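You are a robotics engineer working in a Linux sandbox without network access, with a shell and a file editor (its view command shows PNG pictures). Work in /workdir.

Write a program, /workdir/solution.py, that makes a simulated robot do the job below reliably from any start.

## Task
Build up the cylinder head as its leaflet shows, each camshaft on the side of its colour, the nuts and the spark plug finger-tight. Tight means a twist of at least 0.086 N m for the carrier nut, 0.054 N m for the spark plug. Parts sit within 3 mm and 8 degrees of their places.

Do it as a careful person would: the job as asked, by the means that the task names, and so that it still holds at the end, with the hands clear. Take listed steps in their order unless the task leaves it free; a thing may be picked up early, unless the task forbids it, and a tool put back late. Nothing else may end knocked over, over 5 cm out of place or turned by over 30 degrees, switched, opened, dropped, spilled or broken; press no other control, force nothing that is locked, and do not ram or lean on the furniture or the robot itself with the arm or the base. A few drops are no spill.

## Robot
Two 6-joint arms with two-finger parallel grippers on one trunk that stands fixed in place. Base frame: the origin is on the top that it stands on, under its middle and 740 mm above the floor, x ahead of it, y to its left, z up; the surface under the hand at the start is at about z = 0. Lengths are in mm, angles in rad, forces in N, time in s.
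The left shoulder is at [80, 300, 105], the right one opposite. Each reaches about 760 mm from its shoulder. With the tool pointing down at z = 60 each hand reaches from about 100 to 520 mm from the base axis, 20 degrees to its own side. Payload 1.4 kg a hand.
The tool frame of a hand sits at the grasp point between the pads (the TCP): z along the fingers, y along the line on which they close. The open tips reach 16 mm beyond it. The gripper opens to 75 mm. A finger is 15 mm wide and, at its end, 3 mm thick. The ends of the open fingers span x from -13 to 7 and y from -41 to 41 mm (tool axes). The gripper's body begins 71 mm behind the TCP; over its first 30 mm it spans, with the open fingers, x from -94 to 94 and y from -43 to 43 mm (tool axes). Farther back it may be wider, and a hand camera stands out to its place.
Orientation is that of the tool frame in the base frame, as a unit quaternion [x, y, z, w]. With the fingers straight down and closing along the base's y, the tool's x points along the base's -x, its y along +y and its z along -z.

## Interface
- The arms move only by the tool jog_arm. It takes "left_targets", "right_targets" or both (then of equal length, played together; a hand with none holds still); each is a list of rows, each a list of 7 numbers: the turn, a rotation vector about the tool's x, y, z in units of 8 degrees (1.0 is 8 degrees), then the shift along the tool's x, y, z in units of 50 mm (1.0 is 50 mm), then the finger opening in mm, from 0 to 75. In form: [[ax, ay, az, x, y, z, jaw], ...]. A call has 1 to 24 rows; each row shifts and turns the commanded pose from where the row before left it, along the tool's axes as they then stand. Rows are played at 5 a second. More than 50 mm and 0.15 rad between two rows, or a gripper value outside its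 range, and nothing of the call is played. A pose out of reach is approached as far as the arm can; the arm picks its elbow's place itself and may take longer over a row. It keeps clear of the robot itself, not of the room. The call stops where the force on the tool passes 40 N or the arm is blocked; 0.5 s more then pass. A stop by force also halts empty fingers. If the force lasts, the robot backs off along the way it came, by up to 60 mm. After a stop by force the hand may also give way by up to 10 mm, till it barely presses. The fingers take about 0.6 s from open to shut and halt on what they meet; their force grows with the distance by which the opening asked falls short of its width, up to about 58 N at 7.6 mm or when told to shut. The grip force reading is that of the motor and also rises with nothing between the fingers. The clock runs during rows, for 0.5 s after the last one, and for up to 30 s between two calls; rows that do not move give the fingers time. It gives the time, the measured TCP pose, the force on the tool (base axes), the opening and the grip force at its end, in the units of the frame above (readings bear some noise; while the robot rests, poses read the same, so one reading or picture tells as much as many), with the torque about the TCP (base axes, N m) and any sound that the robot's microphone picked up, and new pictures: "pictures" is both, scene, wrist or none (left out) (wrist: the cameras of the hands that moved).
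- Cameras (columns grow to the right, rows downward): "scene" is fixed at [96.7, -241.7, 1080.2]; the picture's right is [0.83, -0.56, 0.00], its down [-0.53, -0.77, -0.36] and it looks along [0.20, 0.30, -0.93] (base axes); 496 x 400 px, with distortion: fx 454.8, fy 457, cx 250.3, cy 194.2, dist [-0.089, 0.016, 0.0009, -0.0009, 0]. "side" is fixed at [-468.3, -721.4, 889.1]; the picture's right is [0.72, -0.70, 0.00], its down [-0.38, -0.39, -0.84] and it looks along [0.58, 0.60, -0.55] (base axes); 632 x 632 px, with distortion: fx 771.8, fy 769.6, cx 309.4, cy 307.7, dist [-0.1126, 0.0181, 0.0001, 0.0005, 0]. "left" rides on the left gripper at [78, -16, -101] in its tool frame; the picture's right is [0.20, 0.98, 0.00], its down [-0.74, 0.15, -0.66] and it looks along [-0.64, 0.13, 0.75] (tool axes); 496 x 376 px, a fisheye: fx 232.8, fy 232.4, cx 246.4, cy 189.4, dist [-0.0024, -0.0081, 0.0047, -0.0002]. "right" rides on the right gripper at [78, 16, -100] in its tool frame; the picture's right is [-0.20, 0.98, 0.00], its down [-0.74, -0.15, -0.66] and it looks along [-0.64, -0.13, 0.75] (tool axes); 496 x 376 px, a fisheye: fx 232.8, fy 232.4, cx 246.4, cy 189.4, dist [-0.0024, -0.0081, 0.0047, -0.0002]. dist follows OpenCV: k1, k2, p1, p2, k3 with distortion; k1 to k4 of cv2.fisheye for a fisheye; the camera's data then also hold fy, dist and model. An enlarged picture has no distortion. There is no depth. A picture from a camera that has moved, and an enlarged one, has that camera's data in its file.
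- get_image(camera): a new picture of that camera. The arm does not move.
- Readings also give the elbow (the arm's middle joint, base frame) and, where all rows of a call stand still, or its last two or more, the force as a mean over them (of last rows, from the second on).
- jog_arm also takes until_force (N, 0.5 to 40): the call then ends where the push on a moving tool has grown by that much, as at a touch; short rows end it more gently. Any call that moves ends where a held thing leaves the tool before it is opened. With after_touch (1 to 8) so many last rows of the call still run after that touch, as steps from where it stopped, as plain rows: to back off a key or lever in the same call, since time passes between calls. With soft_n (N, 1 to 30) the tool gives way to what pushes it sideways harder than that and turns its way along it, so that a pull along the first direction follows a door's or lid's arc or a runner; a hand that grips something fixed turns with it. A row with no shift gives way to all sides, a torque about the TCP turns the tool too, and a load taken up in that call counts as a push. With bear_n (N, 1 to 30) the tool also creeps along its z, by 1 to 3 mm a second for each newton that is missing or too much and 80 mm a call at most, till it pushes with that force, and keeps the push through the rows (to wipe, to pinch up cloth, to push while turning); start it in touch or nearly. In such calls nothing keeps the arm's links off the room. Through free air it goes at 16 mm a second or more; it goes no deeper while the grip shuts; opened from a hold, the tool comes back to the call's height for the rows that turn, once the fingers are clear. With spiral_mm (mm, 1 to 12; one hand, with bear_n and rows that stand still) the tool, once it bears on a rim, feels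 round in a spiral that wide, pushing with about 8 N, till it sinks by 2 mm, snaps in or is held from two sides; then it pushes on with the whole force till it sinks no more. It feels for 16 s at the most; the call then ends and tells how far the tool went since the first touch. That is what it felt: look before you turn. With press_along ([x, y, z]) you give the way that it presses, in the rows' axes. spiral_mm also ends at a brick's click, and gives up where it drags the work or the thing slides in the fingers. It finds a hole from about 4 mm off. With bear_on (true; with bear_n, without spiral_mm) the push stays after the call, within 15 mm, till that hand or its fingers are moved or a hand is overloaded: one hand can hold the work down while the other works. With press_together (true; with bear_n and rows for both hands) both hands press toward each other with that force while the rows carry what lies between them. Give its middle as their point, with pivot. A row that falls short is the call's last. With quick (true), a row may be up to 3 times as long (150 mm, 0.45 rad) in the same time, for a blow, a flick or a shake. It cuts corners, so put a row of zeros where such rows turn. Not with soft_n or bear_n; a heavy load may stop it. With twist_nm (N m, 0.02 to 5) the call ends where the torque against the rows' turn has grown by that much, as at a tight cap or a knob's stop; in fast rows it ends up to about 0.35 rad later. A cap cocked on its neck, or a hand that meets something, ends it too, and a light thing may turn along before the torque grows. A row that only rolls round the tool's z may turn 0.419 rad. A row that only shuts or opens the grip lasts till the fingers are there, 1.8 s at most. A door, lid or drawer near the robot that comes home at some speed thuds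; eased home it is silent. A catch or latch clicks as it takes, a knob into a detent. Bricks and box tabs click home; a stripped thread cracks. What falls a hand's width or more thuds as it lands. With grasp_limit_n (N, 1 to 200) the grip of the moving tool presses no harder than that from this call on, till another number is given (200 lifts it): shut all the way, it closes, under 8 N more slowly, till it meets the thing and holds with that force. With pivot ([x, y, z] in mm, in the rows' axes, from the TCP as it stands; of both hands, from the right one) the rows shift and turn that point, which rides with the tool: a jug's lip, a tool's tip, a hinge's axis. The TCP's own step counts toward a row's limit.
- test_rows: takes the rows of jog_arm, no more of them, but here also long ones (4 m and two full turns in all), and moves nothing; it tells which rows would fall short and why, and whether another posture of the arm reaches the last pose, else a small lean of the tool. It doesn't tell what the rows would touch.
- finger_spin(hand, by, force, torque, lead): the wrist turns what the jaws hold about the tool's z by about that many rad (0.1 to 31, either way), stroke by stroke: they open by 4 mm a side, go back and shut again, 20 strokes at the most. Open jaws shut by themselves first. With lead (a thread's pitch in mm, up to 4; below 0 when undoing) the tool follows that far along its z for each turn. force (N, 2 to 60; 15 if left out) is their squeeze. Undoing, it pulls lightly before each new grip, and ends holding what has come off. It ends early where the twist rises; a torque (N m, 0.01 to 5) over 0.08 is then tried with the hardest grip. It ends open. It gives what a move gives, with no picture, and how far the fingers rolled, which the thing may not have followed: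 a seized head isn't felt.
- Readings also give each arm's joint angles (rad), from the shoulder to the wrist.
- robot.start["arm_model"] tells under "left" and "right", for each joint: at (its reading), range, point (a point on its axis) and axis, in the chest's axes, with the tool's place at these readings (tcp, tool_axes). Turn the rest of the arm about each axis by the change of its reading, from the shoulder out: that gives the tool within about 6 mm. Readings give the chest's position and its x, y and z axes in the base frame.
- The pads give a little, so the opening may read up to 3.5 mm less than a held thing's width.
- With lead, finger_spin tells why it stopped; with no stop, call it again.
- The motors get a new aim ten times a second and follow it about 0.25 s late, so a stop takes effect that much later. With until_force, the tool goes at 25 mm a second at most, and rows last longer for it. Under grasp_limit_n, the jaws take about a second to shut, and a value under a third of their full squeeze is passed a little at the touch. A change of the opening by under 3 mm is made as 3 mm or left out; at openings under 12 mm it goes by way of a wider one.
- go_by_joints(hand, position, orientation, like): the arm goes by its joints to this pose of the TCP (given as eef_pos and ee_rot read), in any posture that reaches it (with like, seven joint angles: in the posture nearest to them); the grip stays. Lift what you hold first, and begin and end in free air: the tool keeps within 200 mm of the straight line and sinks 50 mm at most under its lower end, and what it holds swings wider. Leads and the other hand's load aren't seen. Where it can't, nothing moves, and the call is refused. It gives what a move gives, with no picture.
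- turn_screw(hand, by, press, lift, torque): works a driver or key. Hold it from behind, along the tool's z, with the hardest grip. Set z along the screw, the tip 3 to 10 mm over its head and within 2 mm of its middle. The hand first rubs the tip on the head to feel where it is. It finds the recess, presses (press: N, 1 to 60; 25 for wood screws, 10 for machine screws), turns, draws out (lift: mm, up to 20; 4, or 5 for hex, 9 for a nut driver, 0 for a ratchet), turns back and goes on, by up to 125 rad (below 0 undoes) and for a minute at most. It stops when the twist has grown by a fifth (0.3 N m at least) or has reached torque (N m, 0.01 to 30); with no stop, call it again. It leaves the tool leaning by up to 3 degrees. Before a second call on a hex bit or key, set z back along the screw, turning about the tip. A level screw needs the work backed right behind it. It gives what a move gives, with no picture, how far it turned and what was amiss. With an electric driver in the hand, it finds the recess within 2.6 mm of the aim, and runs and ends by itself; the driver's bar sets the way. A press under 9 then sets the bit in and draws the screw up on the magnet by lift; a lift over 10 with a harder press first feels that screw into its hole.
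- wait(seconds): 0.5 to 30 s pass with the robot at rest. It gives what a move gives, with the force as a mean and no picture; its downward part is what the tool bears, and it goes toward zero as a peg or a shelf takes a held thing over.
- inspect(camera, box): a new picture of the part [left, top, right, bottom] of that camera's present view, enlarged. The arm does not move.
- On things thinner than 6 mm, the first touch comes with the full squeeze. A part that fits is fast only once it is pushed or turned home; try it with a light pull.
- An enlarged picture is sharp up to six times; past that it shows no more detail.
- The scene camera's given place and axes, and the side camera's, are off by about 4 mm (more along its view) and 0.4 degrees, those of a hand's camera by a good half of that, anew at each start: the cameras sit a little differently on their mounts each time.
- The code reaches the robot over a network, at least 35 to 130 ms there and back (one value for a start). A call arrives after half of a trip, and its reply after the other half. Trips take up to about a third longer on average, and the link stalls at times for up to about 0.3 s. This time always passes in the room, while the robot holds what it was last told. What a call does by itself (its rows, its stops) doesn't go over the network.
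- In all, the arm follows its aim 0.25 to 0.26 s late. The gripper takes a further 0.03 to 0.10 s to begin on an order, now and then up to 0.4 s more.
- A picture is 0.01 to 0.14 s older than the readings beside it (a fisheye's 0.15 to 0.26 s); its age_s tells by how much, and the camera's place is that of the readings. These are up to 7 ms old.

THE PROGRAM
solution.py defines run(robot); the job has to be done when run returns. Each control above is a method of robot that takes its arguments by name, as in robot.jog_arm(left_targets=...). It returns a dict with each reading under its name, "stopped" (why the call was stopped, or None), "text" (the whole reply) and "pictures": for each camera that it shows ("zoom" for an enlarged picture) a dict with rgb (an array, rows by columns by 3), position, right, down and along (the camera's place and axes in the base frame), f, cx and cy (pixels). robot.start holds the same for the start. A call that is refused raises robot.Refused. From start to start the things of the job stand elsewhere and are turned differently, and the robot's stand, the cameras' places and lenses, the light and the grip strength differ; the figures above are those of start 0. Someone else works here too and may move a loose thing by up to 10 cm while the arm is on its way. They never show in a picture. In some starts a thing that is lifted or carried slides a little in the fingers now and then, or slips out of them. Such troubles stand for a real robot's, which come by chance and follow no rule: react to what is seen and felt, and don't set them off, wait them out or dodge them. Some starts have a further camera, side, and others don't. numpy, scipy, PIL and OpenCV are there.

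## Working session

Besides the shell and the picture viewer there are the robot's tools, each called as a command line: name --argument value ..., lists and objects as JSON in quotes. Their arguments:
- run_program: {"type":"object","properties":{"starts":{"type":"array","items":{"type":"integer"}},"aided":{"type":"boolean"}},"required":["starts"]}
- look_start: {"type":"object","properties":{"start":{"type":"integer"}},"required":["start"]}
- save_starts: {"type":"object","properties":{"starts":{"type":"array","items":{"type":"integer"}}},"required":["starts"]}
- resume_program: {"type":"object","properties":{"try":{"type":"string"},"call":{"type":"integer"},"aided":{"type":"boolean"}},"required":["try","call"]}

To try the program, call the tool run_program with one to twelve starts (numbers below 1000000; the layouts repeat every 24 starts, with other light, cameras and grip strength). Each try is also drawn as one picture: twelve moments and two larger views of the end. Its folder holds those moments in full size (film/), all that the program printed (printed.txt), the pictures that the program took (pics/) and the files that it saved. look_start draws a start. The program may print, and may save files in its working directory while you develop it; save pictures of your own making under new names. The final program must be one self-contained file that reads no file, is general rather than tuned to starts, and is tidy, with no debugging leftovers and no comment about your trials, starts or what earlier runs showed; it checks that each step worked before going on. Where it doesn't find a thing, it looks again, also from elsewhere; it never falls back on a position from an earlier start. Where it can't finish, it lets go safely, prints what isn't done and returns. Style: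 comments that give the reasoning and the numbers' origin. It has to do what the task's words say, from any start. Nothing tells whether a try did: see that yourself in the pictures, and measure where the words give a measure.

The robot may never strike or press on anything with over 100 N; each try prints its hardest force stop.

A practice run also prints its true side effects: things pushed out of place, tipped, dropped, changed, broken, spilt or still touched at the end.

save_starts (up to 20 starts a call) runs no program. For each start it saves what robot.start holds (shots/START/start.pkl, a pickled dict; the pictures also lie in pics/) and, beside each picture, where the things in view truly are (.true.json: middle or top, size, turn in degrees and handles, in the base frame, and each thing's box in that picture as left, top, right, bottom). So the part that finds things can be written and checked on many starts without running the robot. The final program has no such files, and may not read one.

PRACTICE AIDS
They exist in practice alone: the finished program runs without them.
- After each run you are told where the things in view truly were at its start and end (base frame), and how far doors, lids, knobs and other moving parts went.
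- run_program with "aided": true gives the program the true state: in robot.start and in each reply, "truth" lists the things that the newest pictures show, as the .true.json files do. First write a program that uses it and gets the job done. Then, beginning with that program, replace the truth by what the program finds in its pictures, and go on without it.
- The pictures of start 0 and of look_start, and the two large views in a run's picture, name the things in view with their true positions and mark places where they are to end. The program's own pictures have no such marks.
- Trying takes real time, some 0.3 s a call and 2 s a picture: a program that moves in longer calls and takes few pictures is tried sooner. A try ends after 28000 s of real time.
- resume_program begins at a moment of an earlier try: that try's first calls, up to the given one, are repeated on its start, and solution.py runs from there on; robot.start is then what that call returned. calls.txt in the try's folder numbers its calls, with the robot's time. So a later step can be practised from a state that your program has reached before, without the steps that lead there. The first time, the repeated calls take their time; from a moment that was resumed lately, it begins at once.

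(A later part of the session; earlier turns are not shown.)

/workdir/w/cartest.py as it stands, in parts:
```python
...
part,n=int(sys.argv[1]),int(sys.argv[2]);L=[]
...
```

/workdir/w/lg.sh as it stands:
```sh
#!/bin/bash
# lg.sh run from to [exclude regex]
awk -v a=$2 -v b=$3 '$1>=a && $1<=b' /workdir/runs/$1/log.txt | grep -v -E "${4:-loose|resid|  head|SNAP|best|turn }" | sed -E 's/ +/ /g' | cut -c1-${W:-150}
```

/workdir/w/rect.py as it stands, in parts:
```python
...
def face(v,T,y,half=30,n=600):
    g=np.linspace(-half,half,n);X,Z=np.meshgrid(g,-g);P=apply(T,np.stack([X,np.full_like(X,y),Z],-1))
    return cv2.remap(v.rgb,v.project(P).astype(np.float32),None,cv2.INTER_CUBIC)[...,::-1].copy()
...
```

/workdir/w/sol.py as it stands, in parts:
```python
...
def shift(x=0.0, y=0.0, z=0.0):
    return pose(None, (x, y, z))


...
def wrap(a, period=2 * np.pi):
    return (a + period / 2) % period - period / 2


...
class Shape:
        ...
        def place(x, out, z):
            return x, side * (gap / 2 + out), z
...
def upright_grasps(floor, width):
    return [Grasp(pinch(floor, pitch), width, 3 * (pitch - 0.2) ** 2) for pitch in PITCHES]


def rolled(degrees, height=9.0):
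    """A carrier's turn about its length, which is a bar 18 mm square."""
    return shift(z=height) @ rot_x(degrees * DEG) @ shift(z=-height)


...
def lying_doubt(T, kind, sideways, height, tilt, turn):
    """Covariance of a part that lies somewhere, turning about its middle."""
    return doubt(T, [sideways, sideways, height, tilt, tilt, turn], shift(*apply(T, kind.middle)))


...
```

```bash
cd /workdir; for i in 5 3 7; do echo "== $i"; grep -E "TRUEC|INJECT| fetch|deliver|TROUBLE|STEP|found carr|STOPPED|confirm" runs/041_start$i/log.txt | cut -c1-100 | awk '$1>70' | head -${N:-42}; done
```

```text
== 5
76  found carrier  [41. 141. 9.] 0.70
76 STEP 0 carrier
77  fetch carrier [211. 88. 9.] left grasp 1 0.77 2.81
89  deliver seat 1.96 0.00 0.04
91 INJECT ('carrier', 9) [212.43 82.53 44.96]
91 STOPPED the held thing left the tool (injected)
91 TROUBLE the left arm was stopped: the held thing left the tool (injected)
94     TRUEC [228.0, 52.0, 9.0] -163.00 90
94     TRUEC [46.0, 130.0, 9.0] 55.00 0
99  found carrier  [225. 61. 10.] 0.74
101  fetch carrier [225. 62. 9.] left grasp 170 0.90 15.39
110     TRUEC [227.0, 53.0, 10.0] 110.00 95
113  deliver [192. -14. 7.] 3.02 0.00 -0.00
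123     TRUEC [191.0, -32.0, 9.0] -4.00 90
125  fetch carrier [192. -19. 9.] left grasp 0 0.99 4.41
129  fetch carrier [189. -23. 9.] left grasp 170 1.09 15.58
145     TRUEC [191.0, -32.0, 10.0] 88.00 98
148  deliver [192. -14. 7.] 2.98 0.00 -0.00
159     TRUEC [193.0, -35.0, 9.0] 177.00 90
185  fetch carrier [41. 141. 9.] left grasp 7 0.76 13.48
193     TRUEC [46.0, 131.0, 9.0] 55.00 0
196  deliver [211. 101. 0.] 0.99 0.00 -0.00
204     TRUEC [215.0, 92.0, 9.0] 60.00 0
206  fetch carrier [211. 101. 9.] left grasp 0 0.58 4.01
215  deliver seat 3.55 0.00 0.04
241     TRUEC [314.0, 179.0, 107.0] 90.00 0
244   confirm carrier [-0.1 0.71 -0.28] 0.41
244 STEP 1 carrier
245  fetch carrier [192. -19. 9.] left grasp 1 1.05 2.85
249  fetch carrier [192. -25. 9.] left grasp 170 1.11 14.01
265  deliver [192. -14. 7.] 2.97 0.00 -0.00
267 INJECT ('carrier', 10) [189.78 -25.75 41.78]
267 STOPPED the held thing left the tool (injected)
267 TROUBLE the left arm was stopped: the held thing left the tool (injected)
270     TRUEC [186.0, -38.0, 9.0] 84.00 180
275  found carrier  [186. -29. 11.] 0.80
277  fetch carrier [186. -28. 9.] left grasp 115 1.08 13.63
290     TRUEC [186.0, -39.0, 9.0] 84.00 180
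293  deliver [245. 38. 20.] 3.17 0.00 -180.00
304     TRUEC [255.0, 32.0, 12.0] 30.00 116
305     TRUEC [248.0, 27.0, 9.0] 119.00 90
306  fetch carrier [252. 42. 9.] left grasp 60 0.78 13.32
== 3
71  deliver seat 3.10 0.00 -0.04
73 STOPPED stopped in row 6 (left hand): the held thing left the tool; the commanded pose is now the
73 TROUBLE the left arm was stopped: stopped in row 6 (left hand): the held thing left the tool; the
81  found carrier  [259. 34. 11.] 0.73
83  fetch carrier [258. 35. 9.] left grasp 71 1.82 25.49
95 INJECT ('carrier', 9) [253.26 37.66 25.82]
95 STOPPED the held thing left the tool (injected)
95 TROUBLE the left arm was stopped: the held thing left the tool (injected)
98     TRUEC [253.0, 33.0, 9.0] -79.00 90
98     TRUEC [352.0, -124.0, 9.0] 72.00 0
103  found carrier  [258. 33. 11.] 0.73
105  fetch carrier [259. 33. 9.] left grasp 71 3.42 27.14
116     TRUEC [254.0, 33.0, 9.0] 16.00 89
119  deliver [224. 62. 7.] 7.19 0.00 -0.00
129     TRUEC [230.0, 60.0, 9.0] 90.00 90
131  fetch carrier [229. 62. 9.] left grasp 1 0.79 4.84
134 TROUBLE the carrier is not where it was
139  found carrier  [232. 63. 10.] 0.73
142  fetch carrier [232. 62. 9.] left grasp 70 2.02 22.11
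151     TRUEC [230.0, 59.0, 9.0] 9.00 90
154  deliver [224. 62. 7.] 6.32 0.00 -0.00
165     TRUEC [224.0, 62.0, 12.0] 0.00 24
166     TRUEC [217.0, 60.0, 9.0] 3.00 0
167  fetch carrier [229. 62. 9.] left grasp 1 2.29 6.34
171  fetch carrier [221. 60. 9.] left grasp 1 1.99 6.04
183     TRUEC [217.0, 60.0, 9.0] 3.00 2
185  deliver seat 4.19 0.00 -0.04
233     TRUEC [365.0, 28.0, 107.0] 90.00 0
236   confirm carrier [0.14 -9.98 10.34] 87.96
236  fetch carrier [369. 30. 109.] right grasp 65 4.28 20.80
240 STEP 0 carrier
240  fetch carrier [355. -121. 9.] left grasp 2 2.44 4.94
259  deliver seat 2.29 0.00 -0.04
261 INJECT ('carrier', 10) [349.21 -120.41 41.41]
261 STOPPED the held thing left the tool (injected)
261 TROUBLE the left arm was stopped: the held thing left the tool (injected)
264     TRUEC [363.0, 84.0, 84.0] 92.00 90
281  found carrier  [695. -217. 6.] 0.69
281  found carrier  [448. 29. 99.] 0.56
287  found carrier  [439. 158. 98.] 0.38
292  found carrier  [572. 226. 9.] 0.64
292  found carrier  [572. 71. 9.] 0.63
== 7
78  deliver seat 3.31 0.00 -0.01
80 INJECT ('carrier', 9) [343.82 -121.97 30.89]
80 STOPPED the held thing left the tool (injected)
80 TROUBLE the right arm was stopped: the held thing left the tool (injected)
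83     TRUEC [158.0, 45.0, 9.0] -8.00 0
83     TRUEC [355.0, -109.0, 9.0] -69.00 0
93  found carrier  [359. -112. 9.] 0.98
94  fetch carrier [358. -110. 9.] right grasp 2 1.02 7.60
101     TRUEC [290.0, -76.0, 9.0] -69.00 0
102 TROUBLE the carrier is not where it was
113  found carrier  [293. -78. 10.] 0.79
114  fetch carrier [294. -78. 9.] left grasp 1 1.79 6.16
127     TRUEC [290.0, -76.0, 9.0] -69.00 1
129  deliver seat 4.48 0.00 -0.01
177     TRUEC [366.0, 28.0, 107.0] -90.00 0
180   confirm carrier [0.14 0.29 1.43] 1.99
180 STEP 1 carrier
181  fetch carrier [161. 45. 9.] left grasp 1 0.70 2.86
191  deliver seat 2.15 0.00 -0.01
193 INJECT ('carrier', 10) [161.46 51.8 42.95]
193 STOPPED the held thing left the tool (injected)
193 TROUBLE the left arm was stopped: the held thing left the tool (injected)
196     TRUEC [234.0, -26.0, 9.0] -156.00 180
201  found carrier  [670. -231. 9.] 0.71
202 TROUBLE no hand can take the carrier where it lies
203 TROUBLE no hand can take the carrier where it lies
221  found carrier  [238. -28. 10.] 0.61
222  fetch carrier [238. -28. 10.] left grasp 110 0.97 14.87
226  fetch carrier [238. -30. 6.] left grasp 165 0.95 14.85
230  fetch carrier [237. -28. 9.] left grasp 110 0.96 14.88
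246     TRUEC [233.0, -26.0, 9.0] -156.00 180
248  deliver [325. 346. 20.] 2.36 0.00 -180.00
259     TRUEC [329.0, 343.0, 12.0] -59.00 114
260     TRUEC [326.0, 349.0, 9.0] 28.00 90
260  fetch carrier [329. 339. 9.] left grasp 165 0.83 14.73
263  fetch carrier [329. 351. 4.] left grasp 170 0.83 14.78
279     TRUEC [327.0, 351.0, 11.0] -60.00 104
281  deliver [327. 343. 7.] 2.39 0.00 -0.00
296     TRUEC [329.0, 338.0, 9.0] -154.00 90
297  fetch carrier [329. 339. 9.] left grasp 1 0.85 4.51
300  fetch carrier [333. 340. 3.] left grasp 197 1.03 20.50
303  fetch carrier [329. 337. 5.] left grasp 170 0.85 14.80
```

```bash
cd /workdir; W=170 w/lg.sh runs/041_start5 110 124 faces 2>/dev/null || W=170 w/lg.sh 041_start5 110 124; echo; awk '$1>=154&&$1<=166' runs/041_start3/log.txt | cut -c1-170; grep -n "def carrier_shape" -A26 src/25_models.py; grep -n "def hand_shape" -A22 src/25_models.py
```

```text
154  deliver [224. 62. 7.] 6.32 0.00 -0.00
158    loose 0.75 0.76 [-1.89 -0.75 -0.16 0.24 -0.01 0.55]
158    held 0.75 0.73 17.60 [0.1 0.18 -0.27 -0.14 0.03 -0.24] | T [-144. -18. 32.] off [-1.1 3.9 -1.5] tilt 30/30
161     z 4.50 [-0.38 -0.74 5.99] [-0.7, 0.1, 1.3] | T [-141. -16. 19.] off [-0.6 4.7 -2.1] tilt 29/30
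162     z 1.00 [0.17 -0.63 1.36] [0.3, -0.4, -1.5] | T [-140. -17. 15.] off [-0.2 3.6 -1.5] tilt 29/30
163     z -2.50 [-0.05 -1.29 -0.51] [0.9, 1.9, 0.7] | T [-140. -17. 13.] off [0.1 4.3 -1.6] tilt 29/30
164     z -6.00 [1.43 -2.44 -1.5 ] [0.2, 1.2, 0.3] | T [-139. -18. 12.] off [-0.4 4.3 -1.6] tilt 29/30
164    unload [4.6 -6.88 -11.13 0.05 -2.78 2.5 ] [-1.52 -2.59 1.27 2.86 1.67 1.5 ]
165     TRUEC [224.0, 62.0, 12.0] 0.00 24
166     TRUEC [217.0, 60.0, 9.0] 3.00 0
166    risen [-16.97 -2.47 10.76]
94:def carrier_shape(spacing):
95-    """Origin under the dowel hole, x along the bar."""
96-    s = Shape(spacing)
97-    length, width, top, saddle = 69.7, 7.92, 18.0, 10.4
98-    s.box((-length, -width, 0), (length, width, top))
99-    s.line(*[(a * length, b * width, top) for a, b in ((1, 1), (1, -1), (-1, -1), (-1, 1), (1, 1))])
100-    for z in (0, top):
101-        for x, radius in ((-STUD_X, 4.65), (0, 5.55), (STUD_X, 4.65)):
102-            s.arc(shift(x, 0, z), radius)
103-    for a in SIGNS:
104-        for x in (VALVE_X - saddle, VALVE_X + saddle, length):
105-            s.line((a * x, -width, 0), (a * x, width, 0))
106-        for x in (9.0, 52.4):                    # where the machined pads end
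107-            s.line(*[(a * x, b * width, z) for b, z in ((-1, 0), (-1, top), (1, top), (1, 0), (-1, 0))])
108-        for y in (-width, width):
109-            s.arc(shift(a * VALVE_X, y) @ rot_x(np.pi / 2), saddle, 0, np.pi)
110-            s.line((a * length, y, 0), (a * (VALVE_X + saddle), y, 0))
111-            s.line((0, y, 0), (a * (VALVE_X - saddle), y, 0))
112-    return s
113-
114-
115-def camshaft_shape(spacing, any_roll=False):
116-    """Origin midway between the journals, y toward the sprocket, z toward the lobes' noses.
117-
118-    With any_roll it has only those edges that stay as it rolls about its axis.
119-    """
120-    s = Shape(spacing)
181:def hand_shape(gap):
182-    """The gripper at an opening, in its tool frame."""
183-    s = Shape(1.5)
184-    for side in SIGNS:
185-        def place(x, out, z):
186-            return x, side * (gap / 2 + out), z
187-        for rows in zip(BLADE, BLADE[1:]):
188-            s.solids.append(Solid([place(x, out, z) for z, back, thick in rows
189-                                   for x in (back, BLADE_FRONT) for out in (0, thick)]))
190-        s.line(place(6.7, 2.13, 14.8), place(6.7, 6.5, -8.2))
191-        s.line(place(6.7, 9.15, -17.2), place(6.7, 18.95, -39.2))
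192-        s.line(place(-5, 0, TIP_Z), place(5, 0, TIP_Z))
193-        s.line(place(-6.7, 0, 14.8), place(-25.3, 0, -9.2))
194-    s.box((-96, -44, -101), (10, 44, -60))
195-    s.box((-80, -36, -260), (-8, 36, -101))
196-    return s
197-
198-
199-@lru_cache(maxsize=None)
200-def camera_solid(name):
201-    """The hand's camera and its stalk, which stand out on the tool's +x side."""
202-    y = -16 if name == "left" else 16
203-    cube = [(78 + a, y + b, -105 + c) for a in (-18, 18) for b in (-18, 18) for c in (-18, 18)]
```

```bash
cd /workdir; awk '$1>=110&&$1<=124' runs/041_start5/log.txt | cut -c1-170; echo;  awk '$1>=288&&$1<=297' runs/041_start7/log.txt | cut -c1-170
```

```text
110     TRUEC [227.0, 53.0, 10.0] 110.00 95
110    grasp [0.49 -0.06 -0.96] gap 17.80 55.70
111    load [0. -3.49 1.75 3.56 0. 0. ]
112    loose 0.53 0.60 [-2.13 2.07 0.12 0.54 0.03 -1.12]
112    held 0.53 0.28 17.80 [-0.22 0.95 -1.14 0.52 0.28 -0.07] | T [-82.2 -190.68 29. ] off [0.5 -13.4 -0.7] tilt 94/96
113  deliver [192. -14. 7.] 3.02 0.00 -0.00
116    loose 0.58 0.70 [-1.26 1.58 -0.66 2.55 -0.36 -0.66]
116    held 0.70 0.42 17.80 [0.78 0.88 -2.78 -0.97 1.08 0.38] | T [-126.2 -255.68 25. ] off [-0. -4.8 -1.3] tilt 30/33
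119     z 4.50 [0.05 0.6 2.24] [1.6, 0.1, -0.2] | T [-120.2 -263.68 17. ] off [-0.3 -4.3 -0.5] tilt 28/30
120     z 1.00 [-0.35 0.77 -1.49] [-0.3, -0.6, -3.2] | T [-121.2 -263.68 13. ] off [-0.9 -4.4 -0.8] tilt 28/30
121     z -2.50 [0.08 -0.39 -1.97] [-0.4, 0.1, 2.4] | T [-121.2 -264.68 13. ] off [-1.3 -4.3 -0.3] tilt 28/30
122     z -6.00 [0.82 -1.43 -2.14] [-1.0, 0.9, 1.3] | T [-120.2 -265.68 13. ] off [-0.9 -4.4 -0.2] tilt 27/29
122    unload [-0.2 -6.05 -4.81 -12.31 4.11 -3.76] [0.52 -1.38 -4.02 8.73 0.57 1.39]
123     TRUEC [191.0, -32.0, 9.0] -4.00 90
124    risen [-0.04 15.92 7.11]

290     z 4.50 [-3.83 -1.83 2.49] [-0.6, -0.5, 1.2] | T [-47. 265. 25.] off [-3.3 6.8 7. ] tilt 28/30
291     z 1.00 [1.77 -0.16 2.39] [-1.3, -1.7, 0.0] | T [-42. 268. 25.] off [-3.7 8.2 7. ] tilt 28/30
292     z -2.50 [-0.5 -1.02 -3.38] [-0.7, 0.9, 0.1] | T [-44. 266. 19.] off [-3.5 7. 6.8] tilt 28/30
293     z -6.00 [-1.01 -1.43 -6.61] [-1.5, -3.9, -0.7] | T [-44. 265. 16.] off [-3. 6.5 7. ] tilt 28/30
294     z -9.50 [4.56 4.32 -8.05] [-0.5, 0.5, 0.8] | T [-39. 271. 14.] off [-3.4 6.8 6.5] tilt 28/30
295     z -13.00 [3.66 -0.2 -8.44] [-0.5, 1.2, 2.5] | T [-40. 267. 14.] off [-3.5 7.1 6.8] tilt 27/29
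295    unload [-6.49 -3.12 0.29 -2.93 8.66 -11.96] [-0.77 -1.55 2.35 -5.07 5.2 -1.72]
296     TRUEC [329.0, 338.0, 9.0] -154.00 90
297    risen [-5.09 14.43 7.55]
297  fetch carrier [329. 339. 9.] left grasp 1 0.85 4.51
```

```bash
cd /workdir; awk '$1>=196' runs/041_start1/log.txt | grep -vE "faces|head|best" | cut -c1-130 | head -60
```

```text
196 INJECT ('carrier', 10) [350.27 -145.53 43.74]
196 STOPPED the held thing left the tool (injected)
196 TROUBLE the left arm was stopped: the held thing left the tool (injected)
199     TRUEC [234.0, 12.0, 9.0] -106.00 90
204  look left [363. 76. 136.] 37.01
208  look left [409. 193. 11.] 20.05
208  found carrier  [427. -99. 9.] 0.48
209    part 0.00 [-9.62 -4.61 -0. ] [0. 0. 0.] | T [1. -52. 107.] off [-53.4 127.9 98.1] tilt 0/1
213  look left [423. -104. 11.] 53.25
217  look left [483. -144. 11.] 17.76
222  look left [363. 76. 136.] 9.70
222  found carrier  [230. 6. 5.] 0.64
223    part 0.85 [-0.55 -3.71 -4.1 ] [-0.61 -0.1 -1.2 ] | T [-131. -68. 9.] off [2.6 6.3 7.8] tilt 90/88
224  fetch carrier [229. 2. 9.] right grasp 180 2.71 19.81
232    part 0.78 [3.22 8.44 -1. ] [2.09 0.18 2.28] | T [-131. -68. 9.] off [-0.6 -2.2 1.1] tilt 90/90
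232 TROUBLE no hand can take the carrier where it lies
233 TROUBLE no hand can take the carrier where it lies
243  look left [220. -4. 11.] 50.33
243  found carrier  [462. 45. 100.] 0.60
243  spare carrier  [232. 7. 10.] 0.60
244    part 0.73 [-7.96 0.64 -4.99] [178.05 -25.82 -0.1 ] | T [1. -52. 107.] off [-89.7 -21.1 12.4] tilt 0/90
244  fetch carrier [454. 45. 95.] left grasp 13 8.75 18.35
248    part 0.18 [-22.54 14.06 9.76] [-0.84 6. -12.82] | T [1. -52. 107.] off [-67.1 -35.1 2.7] tilt 0/92
248 TROUBLE the carrier is not where it was
254  look left [494. 34. 11.] 42.42
254  found carrier  [444. 96. 10.] 0.58
254  spare carrier  [407. -139. 9.] 0.52
255    part 0.74 [-0.45 -15.61 1.86] [-0.06 0.14 0.37] | T [1. -52. 107.] off [-79.4 -56.6 95.4] tilt 0/93
255 TROUBLE no hand can take the carrier where it lies
256 TROUBLE no hand can take the carrier where it lies
261  look left [503. 76. 11.] 39.08
265  look left [426. -52. 11.] 16.70
265  found carrier  [231. 3. 7.] 0.73
265  spare carrier  [429. 22. 98.] 0.46
265  spare carrier  [450. 34. 99.] 0.38
266    part 0.89 [1.67 6.72 -0.18] [0.1 0.02 1.23] | T [-131. -68. 9.] off [-0.8 -1.1 2.2] tilt 90/90
266 TROUBLE no hand can take the carrier where it lies
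267 TROUBLE no hand can take the carrier where it lies
272  look left [220. -4. 11.] 25.62
272  found carrier  [457. 44. 98.] 0.66
272  spare carrier  [232. 7. 10.] 0.62
273    part 0.80 [8.93 0.76 11.73] [0.14 0.12 -15.56] | T [1. -52. 107.] off [-101.6 -20.6 -2.5] tilt 0/90
273  fetch carrier [466. 45. 110.] right grasp 18 4.11 24.34
281    part 0.13 [-8.87 -22.31 -1.46] [-178.85 3.05 1.85] | T [1. -52. 107.] off [-92.8 1.7 -1.1] tilt 0/88
281 TROUBLE the carrier is not where it was
291  look left [494. 34. 11.] 22.15
295  look left [446. -50. 11.] 8.79
299  look left [363. 236. 11.] 7.00
303  look left [163. -43. 11.] 5.55
307  look left [363. 76. 136.] 3.39
307  found carrier  [230. 8. 8.] 0.64
308    part 0.84 [-0.29 -4.03 -4.74] [-0.14 -0.11 -1.39] | T [-131. -68. 9.] off [2.2 4.9 6.2] tilt 90/88
309  fetch carrier [230. 4. 9.] right grasp 175 2.89 20.37
317    part 0.75 [1.47 7.63 -1.44] [2.25 0.48 1.52] | T [-131. -68. 9.] off [0.7 -2.8 1.5] tilt 90/90
317 TROUBLE no hand can take the carrier where it lies
318 TROUBLE no hand can take the carrier where it lies
328  look left [202. 17. 11.] 12.73
328  found carrier  [232. 9. 8.] 0.64
329    part 0.79 [0.01 2.76 -2.85] [-0.56 0.01 0.98] | T [-131. -68. 9.] off [-0.2 -3.4 4.3] tilt 90/86
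329 TROUBLE no hand can take the carrier where it lies
```

```bash
cd /workdir/w; ./E <<'EOF'
sub('75','''    tilt = 0.05 if askew or on_head and kind is not NUT else 0.005
''','''    tilt = 0.05 if (on_head or askew and kind is not CARRIER) and kind is not NUT else 0.005
''')
sub('75','''    def covariance(P):
        roll = np.diag([0, 0, 0, 0, 0.2 ** 2 * (kind is CAMSHAFT), 0])
        return lying_doubt(P, kind, 4, height, tilt, turn) + roll
''','''    # A camshaft may have rolled. A fallen carrier lies on one of its faces, but one end may be propped up.
    own = np.diag([0, 0, 0, 0, 0.2, 0] if kind is CAMSHAFT else [0, 0, 0, 0, 0.05 * askew, 0.05 * askew]) ** 2
    if kind is CARRIER and askew:
        T = T @ rolled(-carrier_roll(T))

    def covariance(P):
        return lying_doubt(P, kind, 4, height, tilt, turn) + own
''')
sub('75','''def best_of(view''','''def carrier_roll(T):
    """How many degrees a carrier is rolled away from lying on its nearest face."""
    return wrap(math.atan2(T[2, 1], T[2, 2]) / DEG, 90)


def best_of(view''')
sub('80','''            roll = wrap(math.atan2(place[2, 1], place[2, 2]) / DEG, 90)
            part.pose = place @ rolled(-roll)
''','''            part.pose = place @ rolled(-carrier_roll(place))
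''')
sub('55','upright_grasps(10.0 if face else 8.0, 18.0)','upright_grasps(11.5 if face else 8.0, 18.0)')
sub('70','''                    # On its edge its middle is 3.3 mm higher, and the lower finger needs some room to open.
                    tipped = [shift(z=6)''','''                    # On its edge its middle is 3 mm higher; the last of the way down is felt.
                    tipped = [shift(z=10)''')
EOF
grep -n "askew" ../src/*.py | cut -c1-170; sed -n 1,60p cartest.py | cut -c1-160
```

```text
../src/55_kinds.py:15:    One that comes at the part askew turns into the grasp closed, as the jaws square the part to themselves.
../src/55_kinds.py:130:        self.askew = fallen or kind is CAMSHAFT   # whether it may lie any way, not just flat on the table
../src/75_closeup.py:33:def locate(view, kind, T, reach, askew, on_head):
../src/75_closeup.py:35:    height = 5.0 if askew and reach > 6 else 2.0
../src/75_closeup.py:36:    tilt = 0.05 if (on_head or askew and kind is not CARRIER) and kind is not NUT else 0.005
../src/75_closeup.py:41:    own = np.diag([0, 0, 0, 0, 0.2, 0] if kind is CAMSHAFT else [0, 0, 0, 0, 0.05 * askew, 0.05 * askew]) ** 2
../src/75_closeup.py:42:    if kind is CARRIER and askew:
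../src/75_closeup.py:65:        if first and kind is CARRIER and askew:
../src/75_closeup.py:69:    if kind is CARRIER and askew:                 # it looks much the same on any of its faces
../src/80_job.py:183:                # From afar, any long edge may pass for a part that lies askew.
../src/80_job.py:230:        support, seen = locate(view, kind, before, reach, part.askew, on_head)
../src/80_job.py:245:        elif not (on_head or part.askew and (abs(seen[2, 0]) > 2.5 * DEG or part.middle[2] > 16)):
../src/80_job.py:247:            fix = shift(z=(kind.middle if part.askew else apply(before, kind.middle))[2] - part.middle[2])
from camtest import *
part,n=int(sys.argv[1]),int(sys.argv[2]);L=[]
sol.log=lambda *a:L.append(a)
seen={};k=bad=0;marg=[]
for i,v in enumerate(views('/workdir/runs/040_*/dbg/*.pkl','carrier')):
    before=v.more[1];r=truth(v,before,'cam carrier',(0,0,9))
    if r is None or norm(r[0])>25: continue
    key=(v.file[18:25],r[1]);seen[key]=seen.get(key,0)+1
    if seen[key]>(5 if r[1] else 3) or i%n!=part: continue
    s,T=locate(v,CARRIER,before,14,True,False);r=truth(v,T,'cam carrier',(0,0,9));k+=1
    f=sorted([L[-1][1]]+L[-1][2]);wrong=abs(r[1]-r[2])>7 or norm(r[0])>9;bad+=wrong
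    if wrong or r[1] or f[-1]-f[-2]<0.06: print(v.file[18:-4],round(s,2),'margin',round(f[-1]-f[-2],2),r[0].round(),r[1],round(r[2]),'WRONG'*int(wrong))
print(k,bad)
```

```bash
cd /workdir/w; ./E <<'EOF'
sub('75','''    tilt = 0.05 if (on_head or askew and kind is not CARRIER) and kind is not NUT else 0.005
''','''    tilt = 0.05 if kind is CAMSHAFT or on_head and kind is not NUT else 0.005
''')
EOF
(timeout 500 python cartest.py 0 2 > /tmp/a.txt & timeout 500 python cartest.py 1 2 > /tmp/b.txt; wait); grep -h WRONG /tmp/a.txt /tmp/b.txt; tail -qn1 /tmp/a.txt /tmp/b.txt; cat /tmp/a.txt /tmp/b.txt | awk '/margin/{print $4}' | sort -n | head -12 | tr '\n' ' '; cat ../src/00_head.py ../src/40_arm.py
```

```text
start15/dbg/0089 0.73 margin 0.0 [ 1.  2. -6.] 0 179 WRONG
26 1
25 0
0.0 0.0 0.03 0.04 0.04 0.04 0.05 0.05 0.05 0.06 0.06 0.06 """Build up the cylinder head."""
import itertools
import math
from collections import Counter
from contextlib import suppress
from functools import cached_property, lru_cache

import cv2
import numpy as np
from scipy.optimize import least_squares
from scipy.spatial import ConvexHull
from scipy.spatial.transform import Rotation


# ---------------------------------------------------------------------------
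# The arms. Joints, in this order: base, shoulder, elbow, wrist pitch, wrist
# side, roll. Link lengths and ranges are those of robot.start["arm_model"].
# ---------------------------------------------------------------------------
JOINT_LOW = np.array([-2.58, -1.535, 0.40, -1.535, -1.535, -2.059])
JOINT_HIGH = np.array([2.58, 2.059, 3.054, 1.535, 1.535, 2.059])
SHOULDER_OUT, UPPER_ARM, WRIST_LINK = 20.0, 264.0, 74.0
FOREARM, FOREARM_BEND = math.hypot(60, 245), math.atan2(60, 245)
TCP_FROM_WRIST = np.array([44.0, 0.0, 166.3])
# A joint rests short of its command by its friction: half widths of that dead band (rad).
DEAD_BAND = np.array([12, 24, 21, 22, 22, 16]) * 1e-3
HOLD = 0.5                                        # share of it kept at rest, to keep the gears in mesh
JOINT_MARGIN = 0.05                               # leaves room for the command to lead the joint
STEP_NOISE = 2.0e-3                               # how exactly a joint can be stepped (rad)
# A link trails its motor by this share of the motor's lag, the base by its gears' play at most.
GIVE = np.array([0.7, 0.04, 0.04, 0.04, 0.15, 0.12])
MOST_GIVE = np.array([4, 10, 10, 10, 20, 20]) * 1e-3
SHOULDER_FLEX = 7.5e-3                            # further sag with the upper arm level (rad)


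class Trouble(Exception):
    """A step did not work as planned."""


class Impasse(Exception):
    """The job cannot go on."""


def link_frames(q, base):
    """The frame after each joint, and last the tool's."""
    frames = [shift(*base) @ rot_z(q[0])]
    for step in (shift(SHOULDER_OUT) @ rot_y(q[1]), shift(z=UPPER_ARM) @ rot_y(q[2]),
                 shift(-60, 0, 245) @ rot_y(q[3]), shift(z=WRIST_LINK) @ rot_x(q[4]), rot_z(q[5]),
                 shift(*TCP_FROM_WRIST)):
        frames.append(frames[-1] @ step)
    return frames


def forward(q, base):
    return link_frames(q, base)[-1]


def inverse(T, base):
    """The joints for a tool pose, elbow up, or None where the arm is too short."""
    x, y, z = T[:3, 3] - T[:3, :3] @ TCP_FROM_WRIST - base
    turn = math.atan2(y, x)
    local = rot_z(-turn)[:3, :3] @ T[:3, :3]
    pitch = math.atan2(local[0, 2], local[2, 2]) % (2 * math.pi)
    out = math.hypot(x, y) - SHOULDER_OUT - WRIST_LINK * math.sin(pitch)
    up = z - WRIST_LINK * math.cos(pitch)
    c = (out * out + up * up - UPPER_ARM ** 2 - FOREARM ** 2) / (2 * UPPER_ARM * FOREARM)
    if abs(c) > 1:
        return None
    bend = math.acos(c)
    shoulder = math.atan2(out, up) - math.atan2(FOREARM * math.sin(bend), UPPER_ARM + FOREARM * c)
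    elbow = bend + FOREARM_BEND
    return np.array([turn, shoulder, elbow, pitch - shoulder - elbow,
                     -math.asin(np.clip(local[1, 2], -1, 1)), math.atan2(local[1, 0], local[1, 1])])


def jacobian(q, base, point):
    """Shift of a point of the tool, and the tool's turn, for each joint (base axes)."""
    frames = link_frames(q, base)
    axes = [F[:3, k] for F, k in zip(frames, (2, 1, 1, 1, 0, 2))]
    return np.array([np.r_[np.cross(a, point - F[:3, 3]), a] for F, a in zip(frames, axes)]).T


def as_row(step, jaw):
    return [*(step[3:] / (8 * DEG)).tolist(), *(step[:3] / 50).tolist(), float(jaw)]


def tool_down(point, yaw=0.0, lean=0.0):
    """A tool pose: the fingers point down and lean toward the direction yaw, away from the camera."""
    return shift(*point) @ rot_z(yaw) @ rot_y(np.pi - lean)


class Arm:
    """One arm: what it was told, what it reads, and where its hand truly is."""

    def __init__(self, robot, name):
        self.robot, self.name = robot, name
        start = robot.start
        self.base = np.r_[start["arm_model"][name]["point"][0][:2], start["chest position"][2]].round()
        self.offsets = np.zeros(6)                # true joint angles less the read ones
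        self.foot = self.base                     # where the arm truly stands
        self.bias = np.eye(4)                     # what a picture says is left over, here and now
        self.calibrated = False
        self.centre, self.width = np.zeros(6), DEAD_BAND.copy()     # command less reading, at rest
        self.way = np.zeros(6)                    # the way each joint was last driven
        self.command = None                       # as joints; aim is the same as a pose
        self.read(start)
        self.command, self.aim, self.sure = self.q, forward(self.q, self.base), False
        self.jaw = min(self.gap, 75.0)
        self.mount = inv(forward(self.q, self.base)) @ camera_pose(start["pictures"][name])
        self.part, self.hold = None, None         # what it holds, and that part's pose in the tool frame
        self.unloaded = None                      # the dead bands as they were before it took that up

    def read(self, reply):
        angles = reply[self.name + "_joint angles"]
        side = -1 if self.name == "left" else 1
        q = np.array([side * angles[0], angles[1], angles[3], angles[4],
                      side * (angles[5] - np.pi / 2), side * angles[6]])
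        # The angles are good to 0.6 mrad and the tool's place to 0.2 mm; both are made use of.
        T = forward(q, self.base)
        slopes = jacobian(q, self.base, T[:3, 3])[:3] * 0.6e-3
        q += 0.6e-3 * slopes.T @ np.linalg.solve(slopes @ slopes.T + 0.2 ** 2 * np.eye(3),
                                                 reply[self.name + "_eef_pos"] - T[:3, 3])
        if self.command is not None:
            q -= np.clip(GIVE * (self.command - q), -MOST_GIVE, MOST_GIVE)
        self.q, self.gap, self.reply = q, reply[self.name + "_finger_gap"], reply

    # -- where the hand truly is -------------------------------------------------------------
    @staticmethod
    def sagged(q):
        return q + np.array([0, SHOULDER_FLEX * math.sin(q[1]), 0, 0, 0, 0])

    def pose_at(self, q):
        return self.bias @ forward(self.sagged(q) + self.offsets, self.foot)

    @property
    def pose(self):
        return self.pose_at(self.q)

    def joints_for(self, T, margin=JOINT_MARGIN):
        """The readings at which the tool truly has this pose, or None if it is out of reach."""
        q = inverse(inv(self.bias) @ T, self.foot)
        if q is None:
            return None
        q = 2 * q - self.sagged(q) - self.offsets
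        return q if (q > JOINT_LOW + margin).all() and (q < JOINT_HIGH - margin).all() else None

    def reach(self, point):
        return math.hypot(point[0] - self.base[0], point[1] - self.base[1])

    def around(self, azimuth, reach, z):
        return np.array([self.base[0] + reach * math.cos(azimuth), self.base[1] + reach * math.sin(azimuth), z])

    def azimuth(self, point):
        return math.atan2(point[1] - self.base[1], point[0] - self.base[0])

    # -- commands ----------------------------------------------------------------------------
    def anchor(self):
        """Make the command exactly known again. The hand must be in free air."""
        q = np.clip(self.q + self.centre, JOINT_LOW + 0.02, JOINT_HIGH - 0.02)
        T = forward(q, self.base)
        try:
            reply = self.robot.go_by_joints(hand=self.name, position=T[:3, 3].round(1).tolist(),
                                            orientation=Rotation.from_matrix(T[:3, :3]).as_quat().tolist(),
                                            like=list(self.reply[self.name + "_joint angles"]))
        except self.robot.Refused:
            return
        self.command, self.aim, self.sure = q, T, not reply["stopped"]
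        self.read(reply)

    def rows(self, commands, jaws):
        """The rows for some joint commands, a long one split, and the commanded pose they end at."""
        rows, here, before = [], self.aim, self.command
        for q, jaw in zip(commands, jaws):
            whole = to_step(inv(here) @ forward(q, self.base))
            n = int(max(norm(whole[:3]) / 45, norm(whole[3:]) / 0.14)) + 1
            for k in range(1, n + 1):
                step = to_step(inv(here) @ forward(before + (q - before) * k / n, self.base))
                # The robot rounds each row to 0.1 mm; so must this account, or it would drift.
                step = np.r_[step[:3].round(1), step[3:].round(4)]
                rows.append(as_row(step, jaw))
                here = here @ from_step(step)
            before = q
        return rows, here

    def allowed(self, path):
        """Whether the robot, which keeps clear of itself, would let the arm pass through these joints."""
        marks = path[::-(len(path) // 24 + 1)][::-1]
        poses = [self.aim] + [forward(q + self.centre, self.base) for q in marks]
        rows = [as_row(to_step(inv(A) @ B), self.jaw) for A, B in zip(poses, poses[1:])]
        return "every row" in self.robot.test_rows(**{self.name + "_targets": rows})["text"]

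    def play(self, commands, jaws=None):
        """Play joint commands, a row each."""
        commands = [np.clip(q, JOINT_LOW + 0.004, JOINT_HIGH - 0.004) for q in commands]
        jaws = jaws or [self.jaw] * len(commands)
        rows, self.aim = self.rows(commands, jaws)
        self.command, self.jaw = commands[-1], jaws[-1]
        for k in range(0, len(rows), 24):
            try:
                reply = self.robot.jog_arm(**{self.name + "_targets": rows[k:k + 24]})
            except self.robot.Refused as refusal:
                reply = {**self.reply, "stopped": str(refusal)}
            self.read(reply)
            if reply["stopped"] or "out of reach" in reply["text"]:
                self.lose_count(reply)
                if reply["stopped"] or k + 24 < len(rows):
                    raise Trouble(f"the {self.name} arm was stopped: {reply['stopped'] or 'out of reach'}")

    def lose_count(self, reply):
        """After a stop or a row that fell short, the command is only known to be near the reading."""
        self.command, self.sure = None, False
        self.read(reply)
        self.command = self.q + (0 if reply["stopped"] else self.centre + HOLD * self.way * self.width)
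        self.aim = forward(self.command, self.base)

    def leading(self, path):
        """Commands that lead each joint along a path by its dead band, and the last ways driven."""
        commands, driven, before = [], np.zeros(6), self.q
        for q in path:
            moves = np.abs(q - before) > 7e-4
            driven = np.where(moves, np.sign(q - before), driven)
            before = np.where(moves, q, before)
            commands.append(q + self.centre + np.where(driven, driven, HOLD * self.way) * self.width)
        return commands, driven

    def follow(self, path, learn=0.4, jaw=None):
        """Move through joint angles, a row each, the jaws first.

        In free air the share learn of what each joint falls short by is put down to its dead band.
        """
        before, waiting = self.q, []
        if jaw is not None:
            self.jaw, waiting = jaw, [self.command] * 2
        commands, driven = self.leading(path)
        self.way = np.where(driven, driven, self.way)
        # Three more rows let the arm arrive; then the lead is eased, or the joints would creep on.
        self.play(waiting + commands + commands[-1:] * 2 + [path[-1] + self.centre + HOLD * self.way * self.width])
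        if learn and self.sure:
            moved = np.abs(self.q - before) > 1.5e-3
            # A joint that stuck needs a little more than it was given.
            short = np.where(moved, np.clip(path[-1] - self.q, -0.03, 0.03),
                             driven * np.clip(0.5 * np.abs(path[-1] - self.q), 2.5e-3, 7e-3)) * (driven != 0)
            self.centre += np.where(moved, learn, 0.7) * short
            self.width = np.clip(self.width + 0.4 * (1 - learn) * driven * short, 0.6 * DEAD_BAND, 1.6 * DEAD_BAND)

    def line(self, goal, step=12.0, start=None):
        """Joint readings along a straight line to a true pose, easing out; None if out of reach."""
        start = self.pose if start is None else start
        whole = to_step(inv(start) @ goal)
        n = int(max(norm(whole[:3]) / step, norm(whole[3:]) / (step / 150))) + 1
        shares = [k / n for k in range(1, n)] + ([1 - 0.3 / n] if n > 1 else []) + [1]
        path = [self.joints_for(start @ from_step(whole * share), 0.02) for share in shares]
        return None if any(q is None for q in path) else path

    def move(self, goal, step=12.0, learn=0.4):
        path = self.line(goal, step)
        if path is None:
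            raise Trouble(f"the {self.name} arm cannot reach along a line")
        self.follow(path, learn)

    def heave(self, by):
        """Raise or lower the hand by the shoulder alone.

        The top of the head is level with the shoulder, so there this goes straight up and down,
        however far the joint is off; a move of all joints strays by 2 mm or so.
        """
        angle = by / (self.reach(self.pose[:3, 3]) - SHOULDER_OUT)
        self.follow([self.q - (0, a, 0, 0, 0, 0) for a in np.linspace(0, angle, int(abs(by) / 5) + 2)[1:]], 0)

    def error(self, goal, point):
        """What a point of the tool (tool frame) and the tool's turn lack of a pose, in base axes."""
        now = self.pose
        return np.r_[apply(goal, point) - apply(now, point), to_step(goal @ inv(now))[3:]]

    def correction(self, goal, point, limits):
        """The joint step that best makes up an error.

        Each joint that is moved lands a little off, so only those are moved that are worth it:
        in the end just the wrist, whose levers are short.
        """
        lack = self.error(goal, point) / limits
        slopes = jacobian(self.q + self.offsets, self.foot, apply(inv(self.bias) @ self.pose, point)) / limits[:, None]
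        best = np.inf, None
        for count in range(1, 7):
            for joints in map(list, itertools.combinations(range(6), count)):
                step = np.zeros(6)
                step[joints] = np.linalg.lstsq(slopes[:, joints], lack, rcond=None)[0]
                cost = norm(lack - slopes @ step) ** 2 + ((STEP_NOISE * slopes[:, joints]) ** 2).sum()
                if cost < best[0] and (np.abs(self.q + step - (JOINT_LOW + JOINT_HIGH) / 2)
                                       < (JOINT_HIGH - JOINT_LOW) / 2 - 0.02).all():
                    best = cost, step
        if best[1] is None:
            raise Trouble(f"the {self.name} arm is at a joint's limit")
        return best[1]

    def settle(self, goal, point, sideways, height, tilt=1.0 * DEG, turn=1.5 * DEG, tries=8, clear=False):
        """Bring a point of the tool to where a pose has it. Tells whether that came within the limits."""
        limits = np.array([sideways, sideways, height, tilt, tilt, turn])
        learnt = self.centre.copy(), self.width.copy()
        for _ in range(tries):
            lack = self.error(goal, point) / limits
            if max(norm(lack[:2]), abs(lack[2]), norm(lack[3:5]), abs(lack[5])) <= 1:
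                return True
            self.follow([self.q + self.correction(goal, point, limits)])
        if not clear:         # something may be in the way, and its push is not to be taken for friction
            self.centre, self.width = learnt
        return False

    def grip(self, opening):
        self.play([self.command] * 2, [opening] * 2)

    def load(self, part, hold):
        self.part, self.hold, self.unloaded = part, hold, (self.centre.copy(), self.width.copy())

    def unload(self):
        """The arm no longer bears the part, whose weight it had learnt to make up for."""
        self.part, (self.centre, self.width) = None, self.unloaded

    def release(self, opening):
        """Open the jaws, but first command the middle of every dead band, so that the arm does not spring."""
        self.play([self.q + self.centre] * 4, [self.jaw] * 2 + [opening] * 2)

    # -- the camera --------------------------------------------------------------------------
    @property
    def camera(self):
        return self.pose @ self.mount

    def look(self, point, radius):
        """An enlarged view of a ball round a point."""
        picture = enlarge(self.robot, self.name, self.camera, point, radius)
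        if picture is None:
            raise Trouble(f"the {self.name} hand's camera does not face what it is to look at")
        return View(picture, self.camera, self.screens())

    def limbs(self):
        """The whole arm, as it stands in a fixed camera's way."""
        s = Shape(10.0)
        joints = [F[:3, 3] for F in link_frames(self.q, self.base)]
        for a, b in zip(joints[1:], joints[2:]):
            if norm(b - a) > 1:
                s.prism(shift(*a) @ turn_onto(EZ, unit(b - a)), 42, -30, norm(b - a) + 30)
        return s, np.eye(4)

    def screens(self):
        """The hand, and what it holds."""
        held = [(self.part.shape, self.pose @ self.hold)] if self.part else []
        return [(hand_shape(round(self.gap)), self.pose)] + held
```

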